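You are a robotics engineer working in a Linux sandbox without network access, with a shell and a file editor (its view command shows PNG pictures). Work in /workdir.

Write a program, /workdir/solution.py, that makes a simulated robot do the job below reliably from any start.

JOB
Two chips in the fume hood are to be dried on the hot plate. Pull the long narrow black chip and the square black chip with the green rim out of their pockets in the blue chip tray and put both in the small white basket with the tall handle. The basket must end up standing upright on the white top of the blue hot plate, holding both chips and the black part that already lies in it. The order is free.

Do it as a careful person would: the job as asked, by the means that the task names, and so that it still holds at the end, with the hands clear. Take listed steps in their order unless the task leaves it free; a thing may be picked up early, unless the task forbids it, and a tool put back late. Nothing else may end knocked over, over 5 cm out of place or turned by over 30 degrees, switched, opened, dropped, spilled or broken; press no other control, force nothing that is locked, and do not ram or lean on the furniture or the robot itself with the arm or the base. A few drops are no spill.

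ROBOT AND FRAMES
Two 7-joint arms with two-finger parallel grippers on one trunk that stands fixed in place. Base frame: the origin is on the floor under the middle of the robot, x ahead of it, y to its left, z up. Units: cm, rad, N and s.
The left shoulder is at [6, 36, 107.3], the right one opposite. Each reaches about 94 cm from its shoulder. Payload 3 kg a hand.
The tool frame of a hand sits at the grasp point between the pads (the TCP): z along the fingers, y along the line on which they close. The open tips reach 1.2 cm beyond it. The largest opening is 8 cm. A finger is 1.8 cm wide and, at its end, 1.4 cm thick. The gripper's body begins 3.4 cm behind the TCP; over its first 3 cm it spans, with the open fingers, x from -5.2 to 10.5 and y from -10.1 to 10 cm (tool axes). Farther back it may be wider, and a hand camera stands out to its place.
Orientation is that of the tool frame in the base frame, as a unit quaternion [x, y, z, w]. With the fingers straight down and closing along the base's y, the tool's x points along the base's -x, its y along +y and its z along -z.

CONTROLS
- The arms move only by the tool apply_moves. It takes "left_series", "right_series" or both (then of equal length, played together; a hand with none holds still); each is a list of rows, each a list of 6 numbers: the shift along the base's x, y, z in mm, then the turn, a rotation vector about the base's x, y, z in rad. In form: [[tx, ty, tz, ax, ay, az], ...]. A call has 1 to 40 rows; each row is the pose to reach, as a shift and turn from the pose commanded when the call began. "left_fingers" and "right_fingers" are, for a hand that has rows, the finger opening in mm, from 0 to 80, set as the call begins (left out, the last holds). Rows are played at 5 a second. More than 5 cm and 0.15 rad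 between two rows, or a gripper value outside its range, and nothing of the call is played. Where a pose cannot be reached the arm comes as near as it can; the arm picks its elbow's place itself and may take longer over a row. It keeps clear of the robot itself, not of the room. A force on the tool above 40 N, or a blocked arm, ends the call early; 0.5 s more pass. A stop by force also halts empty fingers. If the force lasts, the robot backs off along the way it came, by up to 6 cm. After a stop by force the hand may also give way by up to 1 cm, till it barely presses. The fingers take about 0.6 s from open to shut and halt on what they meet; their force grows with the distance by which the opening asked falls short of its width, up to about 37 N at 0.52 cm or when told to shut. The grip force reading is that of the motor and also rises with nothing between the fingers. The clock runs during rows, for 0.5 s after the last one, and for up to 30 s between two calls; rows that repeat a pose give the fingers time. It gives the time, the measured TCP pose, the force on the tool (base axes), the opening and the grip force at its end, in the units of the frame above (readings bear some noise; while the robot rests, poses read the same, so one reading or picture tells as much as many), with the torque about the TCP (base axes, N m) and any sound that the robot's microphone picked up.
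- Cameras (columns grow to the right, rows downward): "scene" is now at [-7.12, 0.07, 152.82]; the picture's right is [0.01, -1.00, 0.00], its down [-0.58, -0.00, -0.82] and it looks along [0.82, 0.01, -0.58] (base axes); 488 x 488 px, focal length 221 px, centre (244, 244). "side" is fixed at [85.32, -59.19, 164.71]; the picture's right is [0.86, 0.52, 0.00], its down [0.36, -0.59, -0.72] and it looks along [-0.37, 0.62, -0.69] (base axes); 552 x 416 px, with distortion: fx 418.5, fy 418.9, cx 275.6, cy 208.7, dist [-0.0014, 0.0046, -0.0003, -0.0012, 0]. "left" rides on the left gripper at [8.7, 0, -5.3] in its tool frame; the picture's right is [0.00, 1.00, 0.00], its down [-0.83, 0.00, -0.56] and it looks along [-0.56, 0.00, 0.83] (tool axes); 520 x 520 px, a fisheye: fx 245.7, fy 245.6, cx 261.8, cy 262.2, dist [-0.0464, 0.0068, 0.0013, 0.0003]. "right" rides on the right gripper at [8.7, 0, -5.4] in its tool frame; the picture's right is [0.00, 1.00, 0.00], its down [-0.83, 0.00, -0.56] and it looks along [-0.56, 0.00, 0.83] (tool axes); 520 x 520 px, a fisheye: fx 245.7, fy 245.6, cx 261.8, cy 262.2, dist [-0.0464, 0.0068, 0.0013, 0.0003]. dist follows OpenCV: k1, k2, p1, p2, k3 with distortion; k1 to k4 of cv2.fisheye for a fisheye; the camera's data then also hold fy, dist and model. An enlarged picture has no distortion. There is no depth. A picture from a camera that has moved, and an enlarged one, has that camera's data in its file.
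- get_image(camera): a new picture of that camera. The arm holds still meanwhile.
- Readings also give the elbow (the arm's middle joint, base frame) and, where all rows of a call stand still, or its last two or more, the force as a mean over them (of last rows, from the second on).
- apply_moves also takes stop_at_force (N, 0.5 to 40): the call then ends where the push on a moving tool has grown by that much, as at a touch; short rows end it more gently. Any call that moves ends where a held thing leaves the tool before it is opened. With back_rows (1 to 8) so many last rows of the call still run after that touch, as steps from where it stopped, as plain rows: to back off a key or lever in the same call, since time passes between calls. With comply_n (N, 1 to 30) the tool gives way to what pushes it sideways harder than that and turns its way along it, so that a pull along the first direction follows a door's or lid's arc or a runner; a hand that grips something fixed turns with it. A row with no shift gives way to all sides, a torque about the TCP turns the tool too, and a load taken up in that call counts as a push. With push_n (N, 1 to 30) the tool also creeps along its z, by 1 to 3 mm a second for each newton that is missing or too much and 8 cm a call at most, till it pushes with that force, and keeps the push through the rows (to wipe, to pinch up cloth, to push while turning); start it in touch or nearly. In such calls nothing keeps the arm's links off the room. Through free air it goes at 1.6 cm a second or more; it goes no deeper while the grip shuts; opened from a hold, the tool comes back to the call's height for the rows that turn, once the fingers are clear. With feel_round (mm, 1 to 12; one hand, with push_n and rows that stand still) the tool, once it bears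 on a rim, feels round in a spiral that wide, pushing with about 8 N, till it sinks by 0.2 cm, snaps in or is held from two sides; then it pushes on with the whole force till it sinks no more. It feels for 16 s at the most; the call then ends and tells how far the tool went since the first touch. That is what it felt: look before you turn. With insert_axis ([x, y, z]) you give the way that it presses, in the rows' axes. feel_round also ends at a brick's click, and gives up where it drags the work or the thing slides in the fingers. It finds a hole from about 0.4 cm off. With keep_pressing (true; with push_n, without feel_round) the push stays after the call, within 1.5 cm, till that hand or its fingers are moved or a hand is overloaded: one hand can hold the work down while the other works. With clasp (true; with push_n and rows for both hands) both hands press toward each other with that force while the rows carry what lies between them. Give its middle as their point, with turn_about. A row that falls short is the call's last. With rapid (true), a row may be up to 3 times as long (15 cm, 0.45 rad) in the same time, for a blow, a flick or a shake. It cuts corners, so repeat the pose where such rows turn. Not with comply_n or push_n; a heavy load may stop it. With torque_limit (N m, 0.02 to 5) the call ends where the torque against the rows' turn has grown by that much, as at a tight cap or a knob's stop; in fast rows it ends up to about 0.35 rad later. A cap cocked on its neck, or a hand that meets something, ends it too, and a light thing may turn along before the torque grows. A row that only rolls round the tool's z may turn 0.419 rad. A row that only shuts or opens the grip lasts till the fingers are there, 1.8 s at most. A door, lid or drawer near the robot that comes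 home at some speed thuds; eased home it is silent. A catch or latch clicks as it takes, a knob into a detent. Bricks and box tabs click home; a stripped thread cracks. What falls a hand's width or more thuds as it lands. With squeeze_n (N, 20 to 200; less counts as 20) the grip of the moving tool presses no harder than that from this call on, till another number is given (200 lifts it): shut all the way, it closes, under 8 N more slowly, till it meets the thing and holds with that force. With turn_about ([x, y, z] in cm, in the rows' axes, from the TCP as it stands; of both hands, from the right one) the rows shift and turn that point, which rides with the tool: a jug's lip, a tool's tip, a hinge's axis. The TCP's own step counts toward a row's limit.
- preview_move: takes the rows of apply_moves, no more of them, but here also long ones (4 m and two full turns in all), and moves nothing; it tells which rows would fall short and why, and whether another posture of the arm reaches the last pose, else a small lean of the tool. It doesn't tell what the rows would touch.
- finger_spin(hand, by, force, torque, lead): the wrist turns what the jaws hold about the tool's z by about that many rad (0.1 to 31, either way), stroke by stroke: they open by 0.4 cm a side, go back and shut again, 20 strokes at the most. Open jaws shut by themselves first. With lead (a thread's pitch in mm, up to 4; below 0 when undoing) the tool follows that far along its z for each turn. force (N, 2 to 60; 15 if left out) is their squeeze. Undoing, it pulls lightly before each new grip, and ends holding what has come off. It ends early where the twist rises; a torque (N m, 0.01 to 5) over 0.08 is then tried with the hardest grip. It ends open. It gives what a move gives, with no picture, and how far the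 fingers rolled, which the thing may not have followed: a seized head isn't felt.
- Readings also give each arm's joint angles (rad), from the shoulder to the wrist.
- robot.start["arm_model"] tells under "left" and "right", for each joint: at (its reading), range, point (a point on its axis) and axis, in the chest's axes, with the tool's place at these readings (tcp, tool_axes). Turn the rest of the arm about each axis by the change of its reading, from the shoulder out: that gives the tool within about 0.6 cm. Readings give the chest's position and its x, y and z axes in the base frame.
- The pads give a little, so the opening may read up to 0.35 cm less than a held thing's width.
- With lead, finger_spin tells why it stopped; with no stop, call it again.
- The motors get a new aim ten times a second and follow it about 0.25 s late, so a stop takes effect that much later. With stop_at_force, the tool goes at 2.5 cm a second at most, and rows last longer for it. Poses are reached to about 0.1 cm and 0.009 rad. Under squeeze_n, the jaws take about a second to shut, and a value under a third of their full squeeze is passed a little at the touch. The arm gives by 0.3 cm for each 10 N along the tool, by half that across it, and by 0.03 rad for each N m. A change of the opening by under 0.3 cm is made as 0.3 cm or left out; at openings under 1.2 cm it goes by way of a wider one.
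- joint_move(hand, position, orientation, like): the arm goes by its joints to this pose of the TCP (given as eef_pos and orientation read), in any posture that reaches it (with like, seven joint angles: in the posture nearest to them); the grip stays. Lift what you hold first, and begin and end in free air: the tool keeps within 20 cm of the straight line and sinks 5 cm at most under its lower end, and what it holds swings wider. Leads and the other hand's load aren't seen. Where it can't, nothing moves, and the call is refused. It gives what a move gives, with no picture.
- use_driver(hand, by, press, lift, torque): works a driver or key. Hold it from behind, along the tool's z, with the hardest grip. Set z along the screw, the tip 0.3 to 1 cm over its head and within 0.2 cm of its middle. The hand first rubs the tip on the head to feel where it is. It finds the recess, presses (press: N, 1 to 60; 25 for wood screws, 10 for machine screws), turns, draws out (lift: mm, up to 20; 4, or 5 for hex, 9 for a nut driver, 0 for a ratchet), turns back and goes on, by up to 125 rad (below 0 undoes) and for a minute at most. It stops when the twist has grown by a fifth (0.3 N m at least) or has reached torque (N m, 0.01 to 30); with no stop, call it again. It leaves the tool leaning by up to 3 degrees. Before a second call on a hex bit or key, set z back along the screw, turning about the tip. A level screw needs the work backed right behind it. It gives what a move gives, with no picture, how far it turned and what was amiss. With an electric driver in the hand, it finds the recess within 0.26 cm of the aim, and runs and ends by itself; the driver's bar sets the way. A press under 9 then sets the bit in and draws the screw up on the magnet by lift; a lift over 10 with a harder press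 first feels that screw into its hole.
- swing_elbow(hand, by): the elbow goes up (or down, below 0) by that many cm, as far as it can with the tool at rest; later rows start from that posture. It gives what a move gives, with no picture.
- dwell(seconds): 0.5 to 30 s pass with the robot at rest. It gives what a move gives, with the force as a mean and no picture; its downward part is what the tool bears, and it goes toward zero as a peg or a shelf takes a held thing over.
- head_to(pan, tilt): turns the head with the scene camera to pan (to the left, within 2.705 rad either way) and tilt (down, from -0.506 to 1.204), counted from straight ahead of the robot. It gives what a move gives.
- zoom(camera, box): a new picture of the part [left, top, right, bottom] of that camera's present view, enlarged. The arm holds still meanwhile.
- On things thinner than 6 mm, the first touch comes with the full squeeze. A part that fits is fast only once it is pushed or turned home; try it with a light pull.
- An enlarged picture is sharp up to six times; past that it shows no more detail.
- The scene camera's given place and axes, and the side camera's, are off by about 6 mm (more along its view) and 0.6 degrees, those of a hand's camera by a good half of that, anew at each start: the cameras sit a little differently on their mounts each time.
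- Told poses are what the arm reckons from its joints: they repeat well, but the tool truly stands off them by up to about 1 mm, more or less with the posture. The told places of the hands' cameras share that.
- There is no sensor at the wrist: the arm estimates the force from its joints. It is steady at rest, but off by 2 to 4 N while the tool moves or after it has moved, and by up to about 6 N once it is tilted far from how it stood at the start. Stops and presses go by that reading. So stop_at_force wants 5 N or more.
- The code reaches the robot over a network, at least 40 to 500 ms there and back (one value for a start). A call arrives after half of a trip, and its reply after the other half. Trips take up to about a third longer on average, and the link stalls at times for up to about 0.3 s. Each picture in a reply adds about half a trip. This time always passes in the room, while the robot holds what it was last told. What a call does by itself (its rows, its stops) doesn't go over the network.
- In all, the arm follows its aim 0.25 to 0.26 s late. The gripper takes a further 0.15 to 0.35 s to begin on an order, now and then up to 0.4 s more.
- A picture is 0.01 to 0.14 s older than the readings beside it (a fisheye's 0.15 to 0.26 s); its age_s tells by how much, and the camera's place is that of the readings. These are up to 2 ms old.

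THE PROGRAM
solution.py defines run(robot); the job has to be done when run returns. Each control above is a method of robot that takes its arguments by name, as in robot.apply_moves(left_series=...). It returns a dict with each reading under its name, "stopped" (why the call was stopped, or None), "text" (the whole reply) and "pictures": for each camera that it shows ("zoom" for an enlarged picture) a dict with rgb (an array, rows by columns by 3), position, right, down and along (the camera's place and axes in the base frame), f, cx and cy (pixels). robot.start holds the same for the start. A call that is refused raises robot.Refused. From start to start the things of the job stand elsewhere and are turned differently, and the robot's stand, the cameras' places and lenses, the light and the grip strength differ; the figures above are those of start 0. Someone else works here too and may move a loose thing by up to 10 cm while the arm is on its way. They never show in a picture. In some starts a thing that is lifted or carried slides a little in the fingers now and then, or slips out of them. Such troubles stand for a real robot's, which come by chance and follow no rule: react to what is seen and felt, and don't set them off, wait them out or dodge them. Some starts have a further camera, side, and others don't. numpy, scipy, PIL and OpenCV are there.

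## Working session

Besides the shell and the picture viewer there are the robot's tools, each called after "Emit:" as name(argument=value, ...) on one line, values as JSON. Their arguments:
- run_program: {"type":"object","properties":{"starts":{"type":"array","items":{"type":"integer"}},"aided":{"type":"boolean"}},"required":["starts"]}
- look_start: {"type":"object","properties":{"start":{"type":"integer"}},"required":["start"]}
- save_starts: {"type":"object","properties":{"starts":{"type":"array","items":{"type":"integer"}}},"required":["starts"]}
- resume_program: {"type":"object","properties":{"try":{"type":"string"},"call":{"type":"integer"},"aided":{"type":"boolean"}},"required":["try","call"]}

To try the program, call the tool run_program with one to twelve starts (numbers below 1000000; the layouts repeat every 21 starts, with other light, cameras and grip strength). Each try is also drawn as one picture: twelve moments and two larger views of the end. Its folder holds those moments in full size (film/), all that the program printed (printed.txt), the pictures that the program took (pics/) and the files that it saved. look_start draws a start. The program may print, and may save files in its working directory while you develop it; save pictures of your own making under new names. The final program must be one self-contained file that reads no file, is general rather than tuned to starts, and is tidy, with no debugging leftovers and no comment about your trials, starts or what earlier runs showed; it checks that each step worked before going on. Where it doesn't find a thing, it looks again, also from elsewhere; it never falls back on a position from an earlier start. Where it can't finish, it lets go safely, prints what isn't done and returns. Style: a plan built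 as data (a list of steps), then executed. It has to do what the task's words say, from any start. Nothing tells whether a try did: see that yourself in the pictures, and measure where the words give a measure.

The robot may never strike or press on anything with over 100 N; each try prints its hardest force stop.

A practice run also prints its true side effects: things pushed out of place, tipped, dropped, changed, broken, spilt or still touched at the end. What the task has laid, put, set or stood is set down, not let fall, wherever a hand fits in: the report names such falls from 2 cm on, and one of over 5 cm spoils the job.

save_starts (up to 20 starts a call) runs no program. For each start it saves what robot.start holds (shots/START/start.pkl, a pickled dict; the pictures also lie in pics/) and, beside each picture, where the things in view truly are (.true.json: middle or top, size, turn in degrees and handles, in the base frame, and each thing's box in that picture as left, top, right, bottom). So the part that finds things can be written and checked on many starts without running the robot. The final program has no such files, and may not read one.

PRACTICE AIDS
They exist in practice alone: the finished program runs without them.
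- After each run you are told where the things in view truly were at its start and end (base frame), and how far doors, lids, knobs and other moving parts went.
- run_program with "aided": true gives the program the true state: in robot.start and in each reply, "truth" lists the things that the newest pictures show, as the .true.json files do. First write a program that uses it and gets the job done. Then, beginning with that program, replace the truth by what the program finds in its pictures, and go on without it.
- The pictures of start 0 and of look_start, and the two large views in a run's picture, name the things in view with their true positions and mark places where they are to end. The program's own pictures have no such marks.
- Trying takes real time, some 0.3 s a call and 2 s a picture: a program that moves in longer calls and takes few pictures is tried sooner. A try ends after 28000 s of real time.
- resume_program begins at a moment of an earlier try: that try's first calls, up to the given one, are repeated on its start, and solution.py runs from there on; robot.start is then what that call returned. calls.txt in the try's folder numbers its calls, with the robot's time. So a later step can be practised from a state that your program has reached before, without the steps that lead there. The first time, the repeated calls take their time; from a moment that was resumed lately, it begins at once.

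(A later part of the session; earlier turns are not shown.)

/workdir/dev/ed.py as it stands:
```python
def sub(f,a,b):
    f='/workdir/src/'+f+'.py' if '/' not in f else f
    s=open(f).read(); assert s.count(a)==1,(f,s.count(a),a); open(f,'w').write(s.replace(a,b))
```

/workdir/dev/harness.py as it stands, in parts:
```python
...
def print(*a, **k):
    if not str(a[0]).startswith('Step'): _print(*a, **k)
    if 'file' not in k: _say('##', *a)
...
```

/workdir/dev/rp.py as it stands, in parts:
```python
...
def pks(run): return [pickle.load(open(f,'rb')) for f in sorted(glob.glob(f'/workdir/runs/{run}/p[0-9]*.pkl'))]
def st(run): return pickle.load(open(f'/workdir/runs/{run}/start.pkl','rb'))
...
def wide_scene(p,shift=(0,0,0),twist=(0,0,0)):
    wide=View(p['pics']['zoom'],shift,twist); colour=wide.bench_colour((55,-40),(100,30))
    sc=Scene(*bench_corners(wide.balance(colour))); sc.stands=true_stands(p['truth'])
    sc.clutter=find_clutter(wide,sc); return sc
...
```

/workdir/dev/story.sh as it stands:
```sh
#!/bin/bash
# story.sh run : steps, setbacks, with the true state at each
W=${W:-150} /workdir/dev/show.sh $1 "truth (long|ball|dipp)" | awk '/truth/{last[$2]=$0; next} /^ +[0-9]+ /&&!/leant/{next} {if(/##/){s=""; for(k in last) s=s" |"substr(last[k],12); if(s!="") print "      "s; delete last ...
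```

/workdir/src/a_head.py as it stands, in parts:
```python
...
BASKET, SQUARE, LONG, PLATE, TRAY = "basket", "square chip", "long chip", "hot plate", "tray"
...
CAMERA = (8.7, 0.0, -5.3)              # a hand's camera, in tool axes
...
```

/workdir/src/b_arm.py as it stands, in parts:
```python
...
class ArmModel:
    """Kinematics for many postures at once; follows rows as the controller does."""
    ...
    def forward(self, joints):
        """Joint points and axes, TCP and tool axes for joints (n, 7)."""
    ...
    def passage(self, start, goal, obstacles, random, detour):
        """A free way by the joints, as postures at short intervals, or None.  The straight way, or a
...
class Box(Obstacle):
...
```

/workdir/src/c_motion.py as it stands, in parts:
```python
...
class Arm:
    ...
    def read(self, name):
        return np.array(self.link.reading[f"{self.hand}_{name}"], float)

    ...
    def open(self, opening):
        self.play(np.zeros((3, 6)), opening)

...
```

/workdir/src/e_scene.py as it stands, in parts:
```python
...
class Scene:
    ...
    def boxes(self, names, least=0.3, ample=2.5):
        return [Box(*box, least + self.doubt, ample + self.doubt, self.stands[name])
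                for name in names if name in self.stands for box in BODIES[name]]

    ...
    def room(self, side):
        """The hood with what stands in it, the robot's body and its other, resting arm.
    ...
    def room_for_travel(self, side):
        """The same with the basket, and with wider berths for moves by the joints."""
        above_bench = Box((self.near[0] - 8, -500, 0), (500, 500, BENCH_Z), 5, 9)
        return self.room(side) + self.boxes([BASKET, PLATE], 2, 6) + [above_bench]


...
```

```bash
cd /workdir && grep -l leant runs/030_*/dev.log; grep -h leant runs/030_*/dev.log | head -20; for s in 214 228 203; do echo "== $s"; W=220 dev/story.sh 030_start$s; done; cat dev/show.sh; cat dev/harness.py
```

```text
== 214
 | bk [79.5, -3.5, 95.2] -108.0 tilt 0 | sq [57.5, -11.0, 88.1] -90.0 tilt 0 | lg [59.7, -2.1, 88.6] -91.0 tilt 0
> check the head's camera against a hand's
 route right (0, 0, 10, 17) m 1.00
 measure right square chip found [ 57.55 -10.95 87.9 -1.5 ] ERR [ 0.05 0.05 -1.5 ]
> lay the long chip in the basket
 route left (180, 0), 40, False) m 0.53
 measure left long chip found [59.7 -2.04 87.9 90.36] ERR [-0. 0.06 1.36]
 | sq [57.6, -11.0, 88.1] -90.0 tilt 0 | lg [62.8, -6.5, 88.3] -100.0 tilt 0
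 !! the fingers do not hold the long chip
> stand the basket within easy reach
 route right (([ 56.5 , -21.5 , 87.5 , -11.98]), 180, 20, (95.26538665974488)) m 1.00
 measure right basket found [ 79.58 -3.38 87.5 -108. ] ERR [0.05 0.03 0. ]
 measure right basket found [ 79.55 -3.43 87.5 -108. ] ERR [ 0.02 -0.02 0. ]
 | bk [56.6, -21.5, 95.2] -12.0 tilt 0
> lay the long chip in the basket
 route left (180, 0), 0, False) m 1.00
 measure left long chip found [62.89 -6.43 87.9 82.5 ] ERR [0.09 0.07 2.5 ]
 measure left basket found [ 56.27 -21.4 87.5 168. ] ERR [-0.23 0.08 0. ]
 measure left basket found [ 56.35 -21.45 87.5 -101.61] ERR [-0.15 0.03 0.39]
 | sq [57.8, -11.0, 88.1] -90.0 tilt 0 | lg [56.5, -21.3, 89.7] -21.0 tilt 0
> lay the square chip in the basket
 route left (270, 25.0), 20, False) m 1.00
 measure left square chip found [ 57.77 -10.86 87.9 89.25] ERR [-0.03 0.14 -0.75]
 measure left basket found [ 56.25 -21.52 87.5 -11.64] ERR [-0.25 -0.04 0.36]
 measure left basket found [ 56.3 -21.5 87.5 -101.25] ERR [-0.2 -0.02 0.75]
 | sq [56.2, -21.4, 90.3] 6.0 tilt 0 | lg [56.4, -21.3, 89.7] -22.0 tilt 0
> stand the basket on the hot plate
 route right (([ 69.8 , 21.5 , 97. , -11.25]), 90, 50, (0.0)) m 0.81
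 measure right basket found [ 56.5 -21.45 87.5 -12. ] ERR [-0. 0.03 0. ]
 measure right basket found [ 56.55 -21.6 87.5 -12. ] ERR [ 0.05 -0.12 0. ]
 | bk [69.7, 21.3, 104.7] -11.0 tilt 0 | sq [69.4, 21.5, 99.8] 8.0 tilt 0 | lg [69.6, 21.6, 99.2] -21.0 tilt 0
## Done: the basket stands on the hot plate with both chips.
== 228
 | bk [72.8, -19.0, 95.2] -32.0 tilt 0 | sq [47.5, -11.0, 88.1] -90.0 tilt 0 | lg [50.3, -6.8, 88.6] -116.0 tilt 11
> check the head's camera against a hand's
 route left (0, 0, 10, 17) m 1.00
 !! joint_move was refused: it found no way there; nothing moved
> check the head's camera against a hand's
 route left (-40, 0, 10, 17) m 1.00
 measure left long chip found [50.31 -6.82 87.9 66.39] ERR [ 0.01 -0.02 2.39]
> lay the long chip in the basket
 route left (0, 0), 0, False) m 0.81
 measure left long chip found [50.28 -6.74 87.9 64.11] ERR [-0.02 0.06 0.11]
 | lg [58.6, -8.2, 88.0] -91.0 tilt 7
 !! what the left hand held has slipped out
 | lg [58.8, -8.2, 87.9] -91.0 tilt 0
> lay the long chip in the basket
 route left (180, 0), 0, False) m 0.91
 measure left long chip found [58.87 -8.13 87.9 85.89] ERR [ 0.07 0.07 -3.11]
 measure left basket found [ 72.8 -18.93 87.5 147.75] ERR [ 0.09 0.02 -0.25]
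 measure left basket found [ 72.93 -19.08 87.5 148.5 ] ERR [ 0.21 -0.13 0.5 ]
 | lg [72.8, -18.8, 89.7] -31.0 tilt 0
> lay the square chip in the basket
 route left (270, 0), -20, False) m 0.86
 measure left square chip found [ 47.45 -10.98 87.9 0. ] ERR [-0.05 0.02 0. ]
 measure left basket found [ 72.62 -18.93 87.5 -32.25] ERR [-0.09 0.02 -0.25]
 measure left basket found [ 72.77 -19.13 87.5 147.75] ERR [ 0.06 -0.18 -0.25]
 | sq [71.7, -20.5, 89.3] -32.0 tilt 46 | lg [73.0, -18.6, 89.7] -32.0 tilt 0
> stand the basket on the hot plate
 route right (([59.55, 21.65, 97. , -2.25]), 90, 50, (30.0)) m 1.00
 measure right basket found [ 72.67 -19.22 87.5 -31.89] ERR [-0.04 -0.28 0.11]
 measure right basket found [ 72.65 -19.17 87.5 -31.14] ERR [-0.07 -0.23 0.86]
 | bk [59.6, 21.8, 104.7] -2.0 tilt 0 | sq [59.5, 20.0, 98.8] -2.0 tilt 46 | lg [59.6, 22.3, 99.2] -2.0 tilt 0
## Done: the basket stands on the hot plate with both chips.
== 203
 | bk [73.5, -20.0, 95.2] 134.0 tilt 0 | sq [47.5, -1.0, 88.1] -90.0 tilt 0 | lg [51.8, 8.0, 88.5] 72.0 tilt 5
> check the head's camera against a hand's
 route right (0, 20, 10, 17) m 0.86
 measure right square chip found [47.32 -0.98 87.9 -0.36] ERR [-0.18 0.02 -0.36]
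> stand the basket within easy reach
 route left (([63. , 8. , 87.5 , 6.92]), 180, 20, (-126.22284276412972)) m 0.72
 measure left basket found [ 73.25 -19.98 87.5 133.5 ] ERR [-0.32 0.1 -0.5 ]
 measure left basket found [ 73.28 -19.98 87.5 133.5 ] ERR [-0.29 0.1 -0.5 ]
 | bk [62.9, 7.9, 95.2] 7.0 tilt 0
> lay the long chip in the basket
 route right (270, 0), 20, False) m 1.00
 measure right long chip found [51.77 8.04 87.9 73.14] ERR [-0.03 0.04 1.14]
 measure right basket found [62.67 7.88 87.5 7.14] ERR [-0.13 -0.01 0.14]
 measure right basket found [ 62.82 7.9 87.5 -173.25] ERR [ 0.02 0.01 -0.25]
 | sq [47.4, -1.1, 88.1] -90.0 tilt 0 | lg [63.4, 8.3, 89.7] 151.0 tilt 0
 !! what the right hand held has slipped out
> look closer for what is missing
 route left (0, 40, 10, 17) m 1.00
 measure left long chip found None ERR None
> lay the square chip in the basket
 route left (270, 0), 0, False) m 0.97
 measure left square chip found [47.22 -0.93 87.9 0.75] ERR [-0.18 0.17 0.75]
 measure left basket found [62.62 7.93 87.5 6.75] ERR [-0.18 0.04 -0.25]
 measure left basket found [ 62.67 7.98 87.5 -173.61] ERR [-0.13 0.09 -0.61]
 | sq [61.7, 5.8, 89.3] 7.0 tilt 49 | lg [64.0, 8.3, 89.7] 149.0 tilt 0
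> stand the basket on the hot plate
 route right (([ 59.6 , 31.9 , 97. , -23.64]), 90, 50, (-30.0)) m 0.77
 measure right basket found [62.68 7.88 87.5 7.89] ERR [-0.12 -0.01 0.89]
 measure right basket found [62.7 7.9 87.5 7.5] ERR [-0.1 0.01 0.5 ]
 | bk [59.7, 31.8, 104.7] -24.0 tilt 0 | sq [57.6, 30.8, 98.8] -24.0 tilt 46 | lg [59.0, 33.4, 99.2] 136.0 tilt 0
## Done: the basket stands on the hot plate with both chips.
#!/bin/bash
# show.sh run [pattern-to-keep]
grep -E "^##|route|measure|stopped|leant${2:+|$2}" runs/$1/dev.log | sed 's/; the commanded.*//; s/np.float64//g; s/array//g; s/ChipGrip(name=[^,]*, turn=//; s/tilt=//; s/stopped in row//; s/the force on the tool changed by as much as was asked/FORCE/' | cut -c1-${W:-200}


# ================= practice-only harness
import json as _json, pickle as _pickle, time as _time
USE_TRUTH = @TRUTH@
_N = {BASKET: 'dipping basket', SQUARE: 'ball grid chip', LONG: 'long chip', PLATE: 'blue hot plate top'}
_T, _LOG, _CNT, _LAST = {}, [], [0], {}
_out = open('dev.log', 'w')
np.set_printoptions(precision=2, suppress=True, linewidth=200)
def _say(*a): print(*a, file=_out, flush=True)
_print = print
def print(*a, **k):
    if not str(a[0]).startswith('Step'): _print(*a, **k)
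    if 'file' not in k: _say('##', *a)
def _dump(): _pickle.dump(_LOG[-1], open('p%03d.pkl' % _LOG[-1]['n'], 'wb'))
_call = Link.call
def _note(reply):
    for t in reply.get('truth') or []:
        old = _T.get(t['name']); _T[t['name']] = t
        if t['name'] in ('dipping basket', 'ball grid chip', 'long chip', 'chip tray', 'power module') and (old is None or old['centre'] != t['centre'] or old['yaw'] != t['yaw']):
            _say('      truth', t['name'], t['centre'], t['yaw'], 'tilt', t['tilt'])
def _wrapped(self, control, **a):
    if not _CNT[0]: _note(self.robot.start); _pickle.dump(dict(self.robot.start), open('start.pkl', 'wb'))
    _CNT[0] += 1
    r = _call(self, control, **a); _note(r)
    hand = a.get('hand') or next((h for h in HANDS if h + '_series' in a), None)
    if hand:
        _say('  %d %s %s t=%.1f' % (_CNT[0], control[:5], hand[0], r['time']), r[hand + '_eef_pos'], 'F', r[hand + '_wrist_force'], 'w', r[hand + '_gripper_width'], 'g', r[hand + '_grasp_force'],
             {k: v for k, v in a.items() if k in ('stop_at_force', hand + '_fingers')} or '', r['stopped'] or '', [l for l in r['text'].split('\n') if 'sound' in l or 'leant' in l or 'short' in l or 'heard' in l] or '')
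    if r.get('pictures'):
        _LOG.append(dict(n=_CNT[0], control=control, args=a, pics=r['pictures'], seen=[t['name'] for t in r.get('truth') or []], truth=dict(_T), reading={k: v for k, v in self.reading.items() if k not in ('pictures', 'truth', 'text', 'arm_model')}))
        _dump()
    return r
Link.call = _wrapped
def _true_stand(name, z):
    t = _T.get(_N[name])
    if t is None: return None
    c = np.array([*t.get('centre', t.get('top'))[:2], z, t['yaw']], float)
    if name == BASKET: c[:3] -= yawed(c[3]) @ [0.1, 0, 0]
    return c
_measure = HandCamera.measure
def _m(self, name, stand, scene, *a, **k):
    found = _measure(self, name, stand, scene, *a, **k); true = _true_stand(name, stand[2])
    _LOG[-1].update(measure=name, expected=stand, found=found, stands=dict(scene.stands), extra=a, true=true); _dump()
    err = None if found is None or true is None else np.array([*(found - true)[:2], wrap(found[3] - true[3], SHAPES[name].period)])
    _say('    measure', self.arm.hand, name, 'found', found, 'ERR', err)
    return true if USE_TRUTH and true is not None else found
HandCamera.measure = _m
_survey = HeadCamera.survey
def _s(self, *a):
    sc = _survey(self, *a)
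    _say('    survey', {n[:4]: (v[[0, 1, 2, 3]].round(1).tolist(), None if n not in _N or _true_stand(n, 0) is None else (v - _true_stand(n, 0))[:2].round(1).tolist() + [round(wrap(v[3] - _true_stand(n, 0)[3], 360 if n == BASKET else SHAPES[n].period))]) for n, v in sc.stands.items()})
    return sc
HeadCamera.survey = _s
_begin = Job.begin
def _b(self, route):
    if route is not None: _say('    route', route.hand, route.choice, 'margin %.2f' % route.margin, route.joints, 'cpu %.0f' % _time.process_time())
    return _begin(self, route)
Job.begin = _b
_find = find
def find(view, name, low, high, z, leniency=1.0):
    found = _find(view, name, low, high, z, leniency)
    _say('      find', name, 'fish' if view.picture.get('model') == 'fisheye' else 'zoom', 'span %.0f' % (high[0] - low[0]), 'score %.2f' % SHAPES[name].search(view, low, high, z, 2)[0][0], 'no' if found is None else found)
    return found
```

```bash
cd /workdir && sed -n '/lay the long chip/,/Setback/p' runs/030_start214/dev.log | head -50 | cut -c1-200; sed -n '1,/refused/p' runs/030_start228/dev.log | cut -c1-220
```

```text
## Step: lay the long chip in the basket
    route left (ChipGrip(name='long chip', turn=180, tilt=0), 40, False) margin 0.53 [ 0.6   0.52  0.09  1.57 -0.05  1.05 -0.91] cpu 13
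  34 joint l t=47.0 [29.12, 35.92, 113.4] F [0.7, 0.1, 1.7] w 7.99 g 0.0   
  35 joint l t=49.2 [35.52, 27.04, 109.81] F [-0.6, -0.1, 3.1] w 7.99 g 0.2   
  36 joint l t=50.6 [45.49, 15.89, 109.33] F [-0.7, 0.0, 2.5] w 7.99 g 0.0   
  37 joint l t=52.0 [54.72, 4.37, 106.63] F [1.0, 0.4, 2.7] w 7.99 g 0.0   
  38 joint l t=53.4 [60.13, -6.69, 98.11] F [1.0, 0.2, 1.9] w 7.99 g 0.1   
  40 apply l t=56.1 [60.21, -6.77, 98.1] F [1.0, 0.7, 2.0] w 2.81 g 0.1 {'left_fingers': 28.0}  
      find long chip fish span 6 score 0.81 [59.7  -2.04 87.9  90.36]
    measure left long chip found [59.7  -2.04 87.9  90.36] ERR [-0.    0.06  1.36]
      truth long chip [62.7, -6.5, 88.3] -99.0 tilt 0
  42 apply l t=58.0 [59.69, -2.6, 91.13] F [-0.8, -0.4, 1.6] w 2.81 g 0.1   
  43 apply l t=59.4 [59.69, -2.63, 89.76] F [-0.6, 0.3, 2.4] w 2.81 g 0.1 {'stop_at_force': 8}  
  44 apply l t=60.6 [59.71, -2.62, 89.57] F [-0.5, 0.0, 2.5] w 2.81 g 0.1   
  45 apply l t=61.8 [59.72, -2.63, 89.41] F [-0.2, -0.1, 3.4] w 2.81 g 0.1   
  46 apply l t=63.0 [59.73, -2.64, 89.4] F [-1.1, 0.7, 6.5] w 2.81 g 0.0   
  47 apply l t=64.2 [59.73, -2.63, 89.41] F [-0.4, 0.1, 2.9] w 2.81 g 0.1   
      truth long chip [62.8, -6.5, 88.3] -100.0 tilt 0
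      truth ball grid chip [57.6, -11.0, 88.1] -90.0 tilt 0
      truth chip tray [60.2, -6.0, 87.8] -91.0 tilt 0
  48 apply l t=67.0 [59.73, -2.63, 89.41] F [-0.3, 0.2, 2.4] w 0.0 g 18.3 {'left_fingers': 0.0}  
## Setback: the fingers do not hold the long chip
## Step: lay the long chip in the basket
    route left (ChipGrip(name='long chip', turn=180, tilt=0), 0, False) margin 1.00 [ 0.63  0.67  0.09  1.32 -0.06  1.15 -1.  ] cpu 31
  93 joint l t=142.6 [29.97, 34.19, 112.05] F [-0.8, -0.3, 1.0] w 0.0 g 18.2   
  94 joint l t=144.1 [37.27, 22.29, 108.73] F [-0.7, 0.7, 1.2] w 0.0 g 18.5   
  95 joint l t=145.7 [47.06, 11.11, 106.52] F [0.8, 0.3, 1.3] w 0.0 g 18.3   
  96 joint l t=147.8 [54.44, -0.52, 100.56] F [-0.3, 0.3, 3.4] w 0.0 g 18.2   
  97 joint l t=149.5 [62.29, -10.99, 98.13] F [1.7, 0.0, 0.8] w 0.0 g 17.8   
  98 apply l t=151.8 [62.29, -11.05, 98.14] F [1.6, 0.6, 1.2] w 2.81 g 0.0 {'left_fingers': 28.0}  
      find long chip fish span 6 score 0.79 [62.89 -6.43 87.9  82.5 ]
    measure left long chip found [62.89 -6.43 87.9  82.5 ] ERR [0.09 0.07 2.5 ]
  100 apply l t=153.7 [62.86, -6.99, 91.07] F [-0.7, 0.6, 1.9] w 2.81 g 0.1   
  101 apply l t=155.1 [62.8, -7.08, 89.8] F [-1.4, 0.3, 2.7] w 2.81 g 0.0 {'stop_at_force': 8}  
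  102 apply l t=156.3 [62.79, -7.09, 89.58] F [-1.9, 0.5, 2.7] w 2.81 g 0.0   
  103 apply l t=157.5 [62.78, -7.11, 89.41] F [-2.0, 0.9, 4.4] w 2.81 g 0.4   
  104 apply l t=158.7 [62.78, -7.11, 89.4] F [-2.5, 1.4, 7.0] w 2.81 g 0.2   
  105 apply l t=159.9 [62.78, -7.11, 89.41] F [-1.7, 0.8, 4.0] w 2.81 g 0.0   
      truth long chip [62.9, -6.5, 88.3] -97.0 tilt 0
      truth ball grid chip [57.8, -11.0, 88.1] -90.0 tilt 0
      truth chip tray [60.5, -6.1, 87.8] -91.0 tilt 0
  106 apply l t=162.5 [62.77, -7.11, 89.41] F [-1.9, 0.8, 3.2] w 1.3 g 20.3 {'left_fingers': 0.0}  
      truth long chip [62.8, -6.5, 89.6] -97.0 tilt 0
  107 apply l t=164.3 [62.77, -7.08, 90.65] F [-0.6, -0.1, 1.0] w 1.3 g 19.7   
      truth long chip [62.9, -6.5, 93.0] -97.0 tilt 0
  108 apply l t=165.7 [62.84, -7.06, 94.08] F [-1.2, -0.6, 2.5] w 1.3 g 19.3   
      find basket zoom span 22 score 0.95 [ 56.85 -21.28  87.5  -12.39]
      truth long chip [63.0, -6.5, 98.5] -98.0 tilt 0
  110 apply l t=167.4 [62.88, -7.05, 99.58] F [-1.1, -0.7, 2.4] w 1.3 g 20.2   
      truth long chip [52.7, -20.5, 101.2] -12.0 tilt 25
      truth long chip [50.3, -6.8, 88.6] -116.0 tilt 11
      truth dipping basket [72.8, -19.0, 95.2] -32.0 tilt 0
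      truth ball grid chip [47.5, -11.0, 88.1] -90.0 tilt 0
  3 apply l t=3.3 [24.03, 19.57, 130.87] F [-1.5, 0.2, -0.9] w 8.0 g 0.1   
  4 apply l t=5.9 [21.95, 42.01, 113.97] F [-0.8, 0.6, -0.7] w 8.0 g 0.1   
  6 apply r t=7.6 [23.97, -23.98, 127.94] F [1.3, 0.4, 0.1] w 8.0 g 0.0   
  7 apply r t=9.8 [22.02, -41.95, 114.02] F [-0.4, -1.4, -0.7] w 8.0 g 0.1   
      find hot plate zoom span 65 score 0.90 [59.95 21.4  97.    0.  ]
      find tray zoom span 65 score 0.95 [50.1  -6.65 87.5  -1.14]
      find basket zoom span 6 score 0.98 [ 72.7  -19.67  87.5  -31.5 ]
      find square chip zoom span 6 score 0.96 [ 47.44 -11.67  87.9   -1.11]
      find long chip zoom span 6 score 0.84 [50.72 -7.55 87.9  68.64]
    survey {'hot ': ([59.9, 21.4, 97.0, 0.0], [-0.1, -0.6, 0]), 'tray': ([50.1, -6.6, 87.5, -1.1], None), 'bask': ([72.7, -19.7, 87.5, -31.5], [-0.0, -0.7, 0]), 'squa': ([47.4, -11.7, 87.9, -1.1], [-0.1, -0.7, -1]), 'lon
## Step: check the head's camera against a hand's
    route left (0, 0, 10, 17) margin 1.00 [ 1.29  0.52 -0.6   1.65  0.32  1.08  0.6 ] cpu 3
## Setback: joint_move was refused: it found no way there; nothing moved
```

View /workdir/runs/030_start228/film.png

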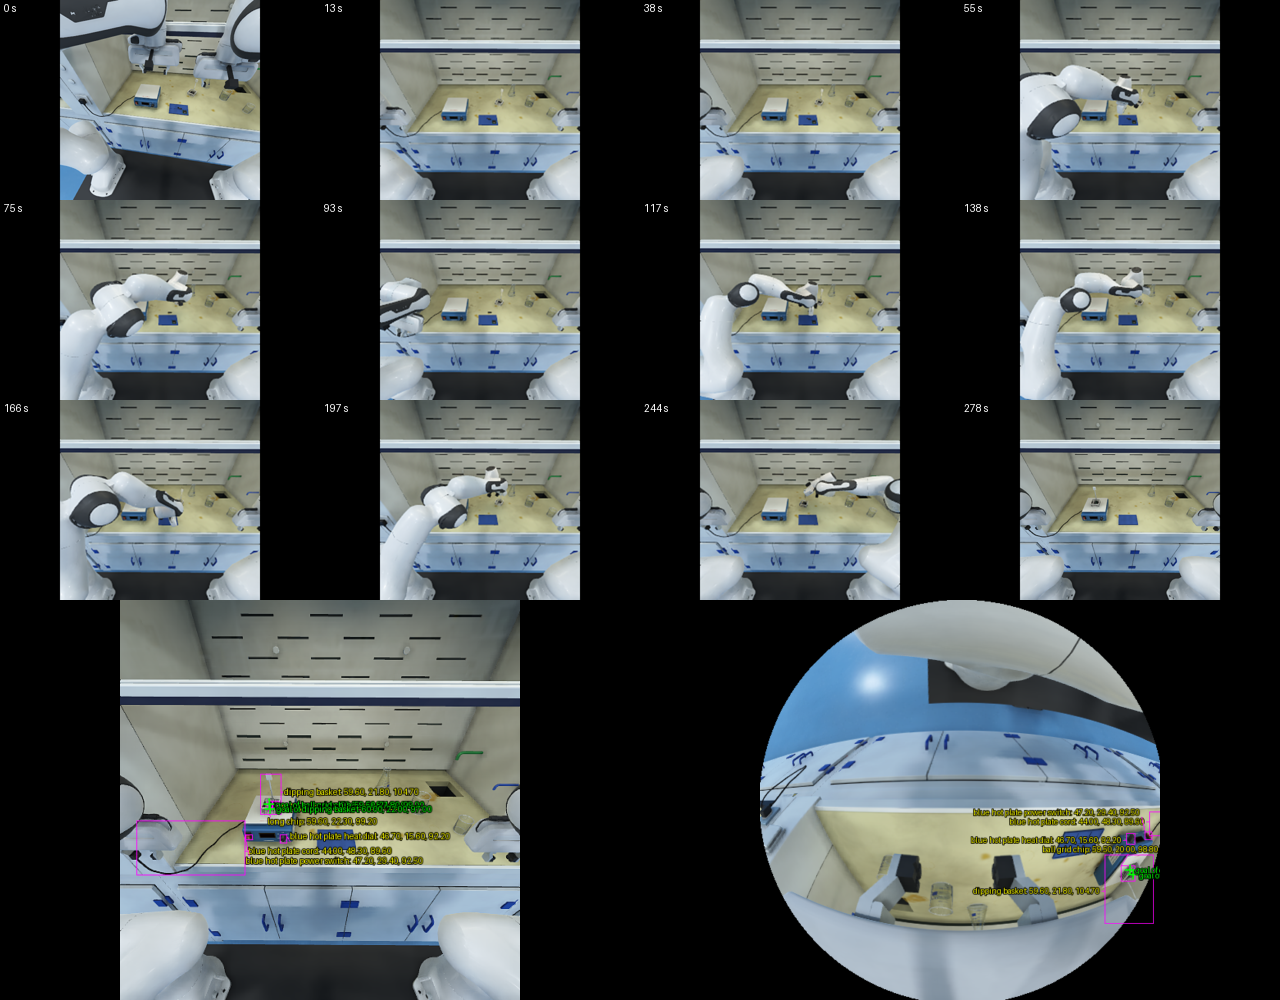

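```bash
cd /workdir && cat dev/rp.py | head -40; head -24 runs/030_start228/calls.txt | cut -c1-260; grep -l "refused" runs/*/dev.log | tr '\n' ' '
```

```text
"""offline replay helpers"""
import sys,os,time,pickle,glob; sys.path.insert(0,'/workdir')
from tools import *
exec(''.join(open(f).read() for f in sorted(glob.glob('/workdir/src/*.py'))))
np.set_printoptions(precision=2,suppress=True,linewidth=200)
def pk(run,n): return pickle.load(open(f'/workdir/runs/{run}/p{n:03d}.pkl','rb'))
def pks(run): return [pickle.load(open(f,'rb')) for f in sorted(glob.glob(f'/workdir/runs/{run}/p[0-9]*.pkl'))]
def st(run): return pickle.load(open(f'/workdir/runs/{run}/start.pkl','rb'))
def show(r): return None if r is None else (r.hand,r.choice,round(float(r.margin),2))
NM={BASKET: 'dipping basket', SQUARE: 'ball grid chip', LONG: 'long chip', PLATE: 'blue hot plate top', TRAY:'chip tray'}
def true_stands(T):
    out={}
    for n,z in ((PLATE,97.),(TRAY,87.5),(BASKET,87.5),(SQUARE,87.9),(LONG,87.9)):
        t=T.get(NM[n])
        if t: out[n]=np.array([*t.get('centre',t.get('top'))[:2],z,t.get('yaw',0)],float)
    return out
def wide_scene(p,shift=(0,0,0),twist=(0,0,0)):
    wide=View(p['pics']['zoom'],shift,twist); colour=wide.bench_colour((55,-40),(100,30))
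    sc=Scene(*bench_corners(wide.balance(colour))); sc.stands=true_stands(p['truth'])
    sc.clutter=find_clutter(wide,sc); return sc
def why(model,sc,path,legs,joints):
    room=sc.room(model.side); names=['plate','clutter','sash','bench','lwall','rwall','trunk','other']
    out=[]; q=np.array([joints],float)
    for leg,extra in enumerate(legs):
        a,b=path[leg],path[leg+1]; n=int(max(np.abs(b-a)[:3].max()/3,np.abs(b-a)[3:].max()/10))+1; worst=(9,'')
        for i in range(1,n+1):
            q,miss=model.solve(q,(a+(b-a)*i/n)[None]); c,r=model.balls(q)
            lim=np.minimum(q-model.range[:,0],model.range[:,1]-q)[0]
            cand=[((lim.min()-0.08)/0.25,'j%d'%(lim.argmin()+1)),((q[0,3]-0.68)/0.25,'straight'),(1 if miss[0]<0.5 else -1,'miss')]
            for nm,o in zip(names+['x%d'%k for k in range(len(extra))],room+extra):
                cand.append((o.clearance(c,r)[0],nm+'@%d'%(o.distance(c)-r)[0].argmin()))
            worst=min(worst,min(cand))
        out.append('%.1f%s'%worst if worst[0]<1 else '.')
    return ' '.join(out)
def why_load(pl,sc,name,hand,top=6):
    chip,basket=sc.stands[name],sc.stands[BASKET]; model=pl.models[hand]
    choices=[(ChipGrip(name,90*i,t),0,False) for i in range(4) for t in (0,25)]
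    paths=np.array([load_path(chip,basket,*c) for c in choices])
    legs=[sc.boxes([BASKET])]*(paths.shape[1]-5)+[sc.lying()]*4
    J,M=model.enter(paths,[sc.room(model.side)+e for e in legs])
1 1.2 s head_to
2 1.3 s get_image
3 3.3 s apply_moves
4 5.9 s apply_moves
5 5.9 s get_image
6 7.6 s apply_moves
7 9.8 s apply_moves
8 9.8 s get_image
9 10.0 s zoom
10 11.2 s zoom
11 12.0 s zoom
12 12.8 s zoom
13 15.5 s apply_moves
14 15.5 s zoom
15 16.8 s zoom
16 17.6 s zoom
17 18.3 s zoom
18 21.1 s joint_move
19 23.0 s joint_move
20 24.8 s joint_move
21 26.4 s joint_move
22 27.8 s joint_move
23 27.9 s get_image
24 28.0 s get_image
runs/018_start44/dev.log runs/018_start51/dev.log runs/024_start59/dev.log runs/026_start101/dev.log runs/030_start228/dev.log 
```

```bash
cd /workdir && cat > dev/t9.py <<'E'
from rp import *
import re
for run in ('030_start228','024_start59','026_start101','018_start44','018_start51'):
    L=open(f'/workdir/runs/{run}/dev.log').read().split('\n')
    k=next(i for i,l in enumerate(L) if 'refused' in l)
    print(run, [l[:150] for l in L[k-2:k+1]])
    r=next(l for l in L[k::-1] if 'route' in l)
    hand=r.split()[1]; J=np.array(re.findall(r'\[([-0-9. ]+)\] cpu',r)[0].split(),float)
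    n=max(int(l.split()[0]) for l in L[:k] if re.match(r'  \d+ ',l))
    P=[p for p in pks(run) if p['control']=='zoom']
    p=[p for p in P if p['args']['box'][2]-p['args']['box'][0]>150 and p['n']<=n+3][-1]
    sc=wide_scene(p); sc.doubt=2.5 if n<12 else 0
    m=ArmModel(hand,st(run)); q=np.array(p['reading'][hand+'_joint angles'])
    way=m.passage(q,J,sc.room_for_travel(m.side),np.random.default_rng(0),False)
    W=np.array([q]+way); pts,ax,tcp,tool=m.forward(W)
    for w,t,R in zip(W,tcp,tool): print('   ',w,t,'cam',t+R@CAMERA,'z',R[:,2])
E
cd dev && python3 t9.py
```

```text
030_start228 ["## Step: check the head's camera against a hand's", '    route left (0, 0, 10, 17) margin 1.00 [ 1.29  0.52 -0.6   1.65  0.32  1.08  0.6 ] cpu 3', '## Setback: joint_move was refused: it found no way there; nothing moved']
    [ 0.49 -1.52 -0.4   2.77 -0.41  1.86  0.35] [ 21.98  41.98 113.99] cam [ 13.28  41.98 119.3 ] z [-0. -0. -1.]
    [ 0.62 -1.11 -0.58  2.78 -0.28  2.02  0.4 ] [ 19.18  38.99 107.48] cam [ 15.43  39.29 116.94] z [-0.6   0.03 -0.8 ]
    [ 0.93 -0.64 -0.46  2.58 -0.13  1.76  0.45] [ 27.15  26.37 107.43] cam [ 22.91  26.39 116.69] z [-0.53  0.23 -0.82]
    [ 1.2  -0.21 -0.37  2.34  0.02  1.52  0.5 ] [ 29.36   8.9  103.5 ] cam [ 24.25   9.48 112.3 ] z [-0.4   0.32 -0.86]
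    [ 1.36  0.12 -0.4   1.97  0.16  1.29  0.55] [ 34.22  -9.26 104.12] cam [ 27.42  -7.07 111.39] z [-0.22  0.12 -0.97]
    [ 1.29  0.52 -0.6   1.65  0.32  1.08  0.6 ] [ 53.24 -11.44  99.12] cam [ 44.55 -11.51 104.45] z [-0.    0.01 -1.  ]
024_start59 ["## Step: check the head's camera against a hand's", '    route left (0, 0, 10, 17) margin 1.00 [ 1.28  0.62 -0.57  1.49  0.35  1.14  0.65] cpu 3', '## Setback: joint_move was refused: it found no way there; nothing moved']
    [ 0.5  -1.52 -0.4   2.77 -0.42  1.86  0.36] [ 22.06  41.9  114.  ] cam [ 13.36  41.88 119.3 ] z [ 0.  0. -1.]
    [ 0.78 -1.32 -0.01  2.76 -0.32  1.87  0.44] [ 20.63  31.73 115.76] cam [ 11.8   32.3  120.79] z [ 0.08  0.33 -0.94]
    [ 0.98 -0.75 -0.11  2.63 -0.2   1.83  0.48] [ 21.94  23.16 109.91] cam [ 15.78  23.25 118.03] z [-0.23  0.5  -0.83]
    [ 1.15 -0.21 -0.27  2.37 -0.04  1.63  0.54] [ 27.05  11.29 103.33] cam [ 22.08  10.72 112.2 ] z [-0.39  0.47 -0.79]
    [ 1.31  0.23 -0.37  1.99  0.14  1.39  0.59] [33.85 -5.27 97.98] cam [ 27.58  -5.01 106.01] z [-0.3   0.31 -0.9 ]
    [ 1.28  0.62 -0.57  1.49  0.35  1.14  0.65] [ 52.87 -16.1   99.06] cam [ 44.18 -16.16 104.37] z [-0.    0.01 -1.  ]
026_start101 ["## Step: check the head's camera against a hand's", '    route left (0, 0, 10, 17) margin 1.00 [ 1.28  0.63 -0.57  1.47  0.36  1.15  0.65] cpu 3', '## Setback: joint_move was refused: it found no way there; nothing moved']
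    [ 0.49 -1.52 -0.4   2.77 -0.41  1.86  0.34] [ 22.04  41.93 114.08] cam [ 13.34  41.93 119.37] z [ 0. -0. -1.]
    [ 0.64 -1.09 -0.51  2.79 -0.25  2.04  0.43] [ 18.58  37.86 107.87] cam [ 14.95  37.64 117.38] z [-0.61  0.1  -0.79]
    [ 0.92 -0.56 -0.41  2.56 -0.08  1.79  0.49] [ 26.38  25.01 107.04] cam [ 22.61  24.25 116.47] z [-0.58  0.27 -0.77]
    [ 1.16 -0.08 -0.35  2.31  0.07  1.56  0.53] [ 29.61   8.97 100.67] cam [ 25.03   8.23 109.74] z [-0.48  0.37 -0.8 ]
    [ 1.27  0.29 -0.42  1.92  0.21  1.34  0.59] [38.37 -5.79 97.67] cam [ 31.95  -5.89 105.58] z [-0.32  0.21 -0.92]
    [ 1.28  0.63 -0.57  1.47  0.36  1.15  0.65] [ 52.76 -16.65  99.22] cam [ 44.09 -16.67 104.57] z [-0.01 -0.   -1.  ]
018_start44 ['  62 joint r t=112.6 [53.84, -44.91, 96.53] F [-0.9, -0.5, -0.9] w 8.0 g 0.0   ', '  63 joint r t=114.5 [31.47, -50.18, 94.23] F [-0.7, -0.6, -1.3] w 8.0 g 0.0   ', '## Setback: joint_move was refused: it found no way there; nothing moved']
    [ 0.33 -1.46 -0.34  2.78 -0.34  1.8   0.21] [ 22.02 -41.98 114.  ] cam [ 13.33 -41.97 119.33] z [-0. -0. -1.]
    [ 0.46 -1.2  -0.03  2.58 -0.36  1.78  0.23] [ 25.64 -35.58 121.96] cam [ 16.48 -35.39 126.41] z [ 0.11 -0.3  -0.95]
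    [ 0.65 -0.7   0.3   2.32 -0.41  1.73  0.24] [ 29.19 -16.92 123.51] cam [ 20.42 -18.89 128.31] z [ 0.28 -0.52 -0.8 ]
    [ 0.72  0.03  0.41  1.96 -0.47  1.62  0.25] [ 34.88   2.22 110.03] cam [ 28.41  -1.05 117.18] z [ 0.22 -0.56 -0.8 ]
    [ 0.66  0.65  0.49  1.28 -0.32  1.39  0.35] [ 44.56  22.65 102.87] cam [ 38.7   17.03 109.02] z [-0.03 -0.11 -0.99]
    [ 0.04  0.75  0.41  1.08 -0.28  1.36  0.41] [ 77.96 -14.68 104.41] cam [ 69.25 -14.67 109.7 ] z [ 0.  0. -1.]
018_start51 ['  61 apply r t=102.1 [68.02, -15.94, 108.78] F [-2.6, -0.1, -1.4] w 4.39 g 0.0   ', '  63 joint r t=105.3 [33.74, -12.69, 98.83] F [-0.3, 1.5, 1.0] w 4.39 g 0.0   ', '## Setback: joint_move was refused: it found no way there; nothing moved']
    [-0.08 -1.37 -0.15  2.81 -0.15  1.7  -0.13] [ 21.99 -42.03 114.06] cam [ 13.28 -42.06 119.35] z [ 0.  0. -1.]
    [-0.36 -0.88  0.18  2.69 -0.15  1.66 -0.39] [ 26.8  -43.92 110.94] cam [ 20.88 -43.75 119.23] z [-0.38 -0.19 -0.91]
    [-0.7  -0.49  0.53  2.51 -0.13  1.58 -0.67] [ 34.17 -45.42 106.59] cam [ 30.63 -47.19 115.97] z [-0.55 -0.21 -0.81]
    [-1.03 -0.04  0.91  2.29 -0.05  1.53 -0.97] [ 42.21 -41.52  99.15] cam [ 41.02 -48.1  106.83] z [-0.61 -0.01 -0.79]
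    [-1.39  0.42  1.22  1.99 -0.04  1.35 -1.23] [ 56.01 -44.58 101.1 ] cam [ 53.32 -54.03 103.81] z [-0.28  0.39 -0.88]
    [-1.22  0.75  1.44  1.83 -0.15  1.12 -1.4 ] [ 66.87 -29.75 108.72] cam [ 67.23 -39.91 108.07] z [-0.02  0.57 -0.82]
```

```bash
cd /workdir && python3 - <<'E'
exec(open('dev/ed.py').read())
sub('src/e_scene.py','''        return self.room(side) + self.boxes([BASKET, PLATE], 2, 6) + [above_bench]''','''        shoulders = Box((0, -46, 0), (14, 46, 110), 5, 8)
        return self.room(side) + self.boxes([BASKET, PLATE], 2, 6) + [above_bench, shoulders]''')
E
cd dev && sed -i "s/    for w,t,R in zip(W,tcp,tool): print('   ',w,t,'cam',t+R@CAMERA,'z',R\[:,2\])/    M=m.margins(W,sc.room_for_travel(m.side))\n    for w,t,R,g in zip(W,tcp,tool,M): print('   ',w,t,'z',R[:,2],g[-1].round(2),g.min().round(2),g.argmin())/" t9.py && python3 t9.py
```

```text
030_start228 ["## Step: check the head's camera against a hand's", '    route left (0, 0, 10, 17) margin 1.00 [ 1.29  0.52 -0.6   1.65  0.32  1.08  0.6 ] cpu 3', '## Setback: joint_move was refused: it found no way there; nothing moved']
    [ 0.49 -1.52 -0.4   2.77 -0.41  1.86  0.35] [ 21.98  41.98 113.99] z [-0. -0. -1.] 0.92 0.5 0
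    [ 0.87 -1.21 -0.14  2.62 -0.43  1.62  0.37] [ 27.99  28.16 121.4 ] z [ 0.28  0.13 -0.95] 1.0 1.0 0
    [ 1.15 -0.69 -0.05  2.49 -0.36  1.46  0.41] [ 26.73  10.3  115.89] z [ 0.24  0.23 -0.94] 0.98 0.98 14
    [ 1.26 -0.19 -0.17  2.23 -0.2   1.35  0.46] [ 29.47  -1.15 107.96] z [ 0.04  0.28 -0.96] 0.93 0.93 14
    [ 1.31  0.17 -0.37  1.92  0.05  1.22  0.53] [ 38.22  -9.86 103.64] z [-0.09  0.14 -0.99] 1.0 0.89 3
    [ 1.29  0.52 -0.6   1.65  0.32  1.08  0.6 ] [ 53.24 -11.44  99.12] z [-0.    0.01 -1.  ] 1.0 0.45 2
024_start59 ["## Step: check the head's camera against a hand's", '    route left (0, 0, 10, 17) margin 1.00 [ 1.28  0.62 -0.57  1.49  0.35  1.14  0.65] cpu 3', '## Setback: joint_move was refused: it found no way there; nothing moved']
    [ 0.5  -1.52 -0.4   2.77 -0.42  1.86  0.36] [ 22.06  41.9  114.  ] z [ 0.  0. -1.] 0.95 0.5 0
    [ 0.76 -1.26  0.05  2.65 -0.38  1.67  0.42] [ 24.68  28.21 121.59] z [ 0.33  0.26 -0.91] 1.0 1.0 0
    [ 0.92 -0.66  0.09  2.52 -0.32  1.53  0.5 ] [ 27.52  14.29 113.05] z [ 0.17  0.4  -0.9 ] 0.81 0.81 14
    [ 1.08 -0.13 -0.05  2.21 -0.11  1.41  0.52] [ 29.85   0.19 105.72] z [-0.09  0.34 -0.93] 0.83 0.83 14
    [ 1.22  0.29 -0.27  1.86  0.12  1.25  0.58] [ 37.29 -11.86  99.67] z [-0.17  0.17 -0.97] 1.0 0.9 3
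    [ 1.28  0.62 -0.57  1.49  0.35  1.14  0.65] [ 52.87 -16.1   99.06] z [-0.    0.01 -1.  ] 1.0 1.0 0
026_start101 ["## Step: check the head's camera against a hand's", '    route left (0, 0, 10, 17) margin 1.00 [ 1.28  0.63 -0.57  1.47  0.36  1.15  0.65] cpu 3', '## Setback: joint_move was refused: it found no way there; nothing moved']
    [ 0.49 -1.52 -0.4   2.77 -0.41  1.86  0.34] [ 22.04  41.93 114.08] z [ 0. -0. -1.] 0.95 0.52 0
    [ 0.82 -1.23 -0.13  2.67 -0.4   1.67  0.4 ] [ 26.68  29.55 118.92] z [ 0.21  0.18 -0.96] 1.0 1.0 0
    [ 1.07 -0.68 -0.02  2.5  -0.35  1.55  0.46] [ 27.    13.45 114.6 ] z [ 0.18  0.34 -0.92] 0.82 0.82 14
    [ 1.17 -0.16 -0.14  2.24 -0.14  1.42  0.52] [ 29.68   1.45 105.96] z [-0.07  0.35 -0.93] 0.79 0.79 14
    [ 1.23  0.27 -0.35  1.86  0.11  1.27  0.59] [ 40.52  -9.14 100.69] z [-0.16  0.17 -0.97] 1.0 0.82 3
    [ 1.28  0.63 -0.57  1.47  0.36  1.15  0.65] [ 52.76 -16.65  99.22] z [-0.01 -0.   -1.  ] 1.0 1.0 0
018_start44 ['  62 joint r t=112.6 [53.84, -44.91, 96.53] F [-0.9, -0.5, -0.9] w 8.0 g 0.0   ', '  63 joint r t=114.5 [31.47, -50.18, 94.23] F [-0.7, -0.6, -1.3] w 8.0 g 0.0   ', '## Setback: joint_move was refused: it found no way there; nothing moved']
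    [ 0.33 -1.46 -0.34  2.78 -0.34  1.8   0.21] [ 22.02 -41.98 114.  ] z [-0. -0. -1.] 0.94 0.69 0
    [ 0.47 -1.16 -0.03  2.62 -0.37  1.8   0.22] [ 25.64 -35.64 119.66] z [ 0.03 -0.34 -0.94] 1.0 1.0 0
    [ 0.65 -0.7   0.29  2.4  -0.43  1.76  0.24] [ 28.88 -19.14 120.48] z [ 0.23 -0.61 -0.76] 1.0 1.0 0
    [ 0.69  0.05  0.39  1.98 -0.39  1.63  0.3 ] [ 34.89   0.69 108.15] z [ 0.1  -0.57 -0.81] 1.0 1.0 0
    [ 0.66  0.65  0.51  1.29 -0.33  1.38  0.35] [ 43.56  23.52 102.87] z [-0.02 -0.1  -0.99] 1.0 0.78 9
    [ 0.04  0.75  0.41  1.08 -0.28  1.36  0.41] [ 77.96 -14.68 104.41] z [ 0.  0. -1.] 1.0 1.0 0
018_start51 ['  61 apply r t=102.1 [68.02, -15.94, 108.78] F [-2.6, -0.1, -1.4] w 4.39 g 0.0   ', '  63 joint r t=105.3 [33.74, -12.69, 98.83] F [-0.3, 1.5, 1.0] w 4.39 g 0.0   ', '## Setback: joint_move was refused: it found no way there; nothing moved']
    [-0.08 -1.37 -0.15  2.81 -0.15  1.7  -0.13] [ 21.99 -42.03 114.06] z [ 0.  0. -1.] 0.94 0.61 0
    [-0.31 -0.89  0.19  2.69 -0.16  1.62 -0.39] [ 27.85 -42.93 110.94] z [-0.33 -0.24 -0.91] 1.0 0.83 3
    [-0.54 -0.44  0.51  2.55 -0.15  1.49 -0.64] [ 35.43 -41.85 103.68] z [-0.51 -0.3  -0.81] 1.0 1.0 0
    [-0.81 -0.1   0.77  2.36 -0.16  1.34 -0.89] [ 44.17 -40.97  98.14] z [-0.48 -0.19 -0.86] 1.0 0.91 13
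    [-1.26  0.36  1.06  1.99 -0.15  1.08 -1.17] [ 61.46 -48.66 100.41] z [-0.06  0.19 -0.98] 1.0 0.71 3
    [-1.22  0.75  1.44  1.83 -0.15  1.12 -1.4 ] [ 66.87 -29.75 108.72] z [-0.02  0.57 -0.82] 1.0 0.81 11
```

```bash
cd /workdir && head -40 dev/t3.py; echo ------; head -40 dev/t4.py; ls dev
```

```text
exec(open('/workdir/dev/rp.py').read())
np.set_printoptions(precision=1)
def scene_of(s,rng=None):
    T=truth(s); P=np.array(T['blue hot plate top']['top'])
    g=lambda n,z:np.array([*T[n]['centre'][:2],z,T[n]['yaw']])
    sc=Scene(P[:2]+[-22,-104],P[:2]+[53,34.5],{PLATE:np.array([*P,0]),BASKET:g('dipping basket',87.5),SQUARE:g('ball grid chip',87.9),LONG:g('long chip',87.9)})
    fl=grid(sc.near,sc.far,0.4,0); m=np.zeros(fl.shape[:2],bool)
    for d,r in (((28,-57),4.3),((10,-70),4),((-4,-84),3)):
        c=P[:2]+d; a=np.degrees(np.arctan2(c[1],c[0]+7))
        m|=Box((0,0,-1),(12,0,1),stand=np.array([*c,0,a])).distance(fl)<r+1.5
    sc.clutter=Clutter(m,fl[0,0],0.4)
    sc.stands[TRAY]=np.array([P[0]-10,P[1]-28,87.5,0])
    return sc
def tester(M):
    RP={h:np.array([22,42*M[h].side,114,0,0.]) for h in HANDS}
    rest={h:M[h].solve(np.array([[0,-1,0,2.7,0,1.8,0.]]),RP[h][None],20)[0][0] for h in HANDS}
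    rnd=np.random.default_rng(0)
    def one(m,qs,ps,obs):
        for k in range(1):
            t0=time.time(); w=m.passage(*qs,obs,rnd); k=10*(time.time()-t0)
            if w is not None:
                W=np.array([qs[0]]+w); D=np.concatenate([np.linspace(a,b,12) for a,b in zip(W,W[1:])]); t=m.forward(D)[2]
                return '[%d n%d m%.1f z%.0f L%.0f/%.0f]'%(k,len(w),m.margins(D[6:-6],obs).min(),t[:,2].min(),np.linalg.norm(np.diff(t,axis=0),axis=1).sum(),np.linalg.norm(t[0]-t[-1]))
        return '[NO PASSAGE]'
    def ps(r,sc,after=None):
        if r is None: return ''
        m=M[r.hand]; q=r.joints[None]
        for a,b in zip(r.path,r.path[1:]):
            for p in np.linspace(a,b,12)[1:]: q,_=m.solve(q,p[None])
        return one(m,[rest[r.hand],r.joints],[RP[r.hand],r.path[0]],sc.room_for_travel(m.side))+one(m,[q[0],rest[r.hand]],[r.path[-1],RP[r.hand]],(after or sc).room_for_travel(m.side))
    return ps
def sh(r): return None if r is None else '%s %s %.2f'%(r.hand[0],' '.join('%d/%d'%(c.turn,c.tilt) if isinstance(c,ChipGrip) else str(np.round(c,0)) for c in r.choice),r.margin)
if __name__=='__main__':
  for s in map(int,sys.argv[1:]):
    t0=time.time(); S=start(s); M={h:ArmModel(h,S) for h in HANDS}; pl=Planner(M); sc=scene_of(s); ps=tester(M)
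    print(s,'P',sc.stands[PLATE][:2],'basket',sc.stands[BASKET])
    for n in (SQUARE,BASKET):
        r=pl.inspect(sc,sc.stands[n]); print('     insp',sh(r),ps(r,sc))
    for i in range(3):
        m=pl.readiness(sc)
------
exec(open('/workdir/dev/rp.py').read())
run=sys.argv[1]; S=st(run); models={h:ArmModel(h,S) for h in HANDS}; pl=Planner(models)
ps=[p for p in pks(run) if 'zoom' in p['pics'] and p['n']>=int(sys.argv[2])]
p=ps[0]; print(p['n'],p['args'])
sc=wide_scene(p); print(sc.stands, sc.near, sc.far)
for name in (LONG,SQUARE):
    print(name, show(pl.load(sc,name)))
    for h in HANDS: why_load(pl,sc,name,h)
Image.fromarray(np.hstack([np.array(Image.fromarray(p['pics']['zoom']['rgb']).resize((800,400))),np.array(Image.fromarray(np.clip(sc.clutter.gaps[::-1,::-1]*25,0,255).astype(np.uint8)).convert('RGB').resize((800,400)))])).save('/tmp/s.png')
c1.py
c2.py
c3.py
collect1.py
cover.py
e1.py
e2.py
e3.py
e4.py
e5.py
ed.py
expo.py
harness.py
jumps.py
l1.py
mkset.py
moved.py
noop.py
pinch.py
r1.py
r2.py
r3.py
rp.py
scores.py
show.sh
slips.py
story.sh
stress.py
t1.py
t2.py
t3.py
t4.py
t5.py
t9.py
tmp.py
touch.py
v1.py
v2.py
v3.py
v4.py
v5.py
v6.py
xa.py
xh.py
```

```bash
cd /workdir/dev && sed -i 's/m.passage(\*qs,obs,rnd)/m.passage(*qs,obs,rnd,False)/' t3.py && (timeout 560 python3 t3.py 0 1 2 3 4 5 6 7 8 9 10 > /tmp/a.txt 2>&1 & timeout 560 python3 t3.py 11 12 13 14 15 16 17 18 19 20 > /tmp/b.txt 2>&1; wait); cat /tmp/a.txt /tmp/b.txt | grep -c "n[0-9]"; grep -c "NO PASS" /tmp/a.txt /tmp/b.txt; cat /tmp/a.txt /tmp/b.txt | grep -o " m[-0-9.]* " | sort | uniq -c; grep "NO PASS" /tmp/a.txt /tmp/b.txt; tail -12 /tmp/b.txt
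```

```text
111
/tmp/a.txt:0
/tmp/b.txt:0
      2  m0.2 
      6  m0.3 
      8  m0.4 
     12  m0.5 
     30  m0.6 
     72  m0.7 
     89  m0.8 
      3  m0.9 
19 P [60. 17.] basket [  55.5  -35.3   87.5 -135. ]
     insp l 0 0 10 17 1.00 [22 n5 m0.7 z98 L73/67][21 n5 m0.7 z98 L73/67]
     insp r -40 20 30 23 1.00 [29 n5 m0.8 z100 L45/33][28 n5 m0.8 z100 L45/33]
      l 0/0 40 0.0 0.78 [16 n5 m0.7 z98 L75/66][23 n5 m0.7 z101 L88/82]
      l 0/0 40 0.0 1.00 [21 n5 m0.7 z98 L75/70][28 n5 m0.7 z102 L89/82]
      r [ 60.  17.  97. -75.] 180 50 60.0 0.75 [22 n5 m0.6 z97 L80/27][44 n5 m0.5 z97 L116/66]   ready 0.75  30.0s
20 P [75. 12.] basket [ 64.6 -31.6  87.5 -10. ]
     insp r 40 0 10 17 1.00 [15 n5 m0.8 z99 L56/53][14 n5 m0.8 z99 L56/53]
     insp r 0 40 10 17 1.00 [20 n5 m0.9 z100 L60/43][19 n5 m0.9 z100 L60/43]
      r 270/25 0 0.0 0.45 [14 n5 m0.7 z98 L67/51][7 n5 m0.9 z102 L47/42]
      l 0/25 -20 0.0 0.76 [9 n5 m0.8 z98 L86/80][13 n5 m0.8 z102 L95/82]
      r [ 75.  12.  97. -10.] 90 50 0.0 0.82 [13 n5 m0.8 z101 L54/45][16 n5 m0.8 z103 L85/75]   ready 0.45  16.8s
```

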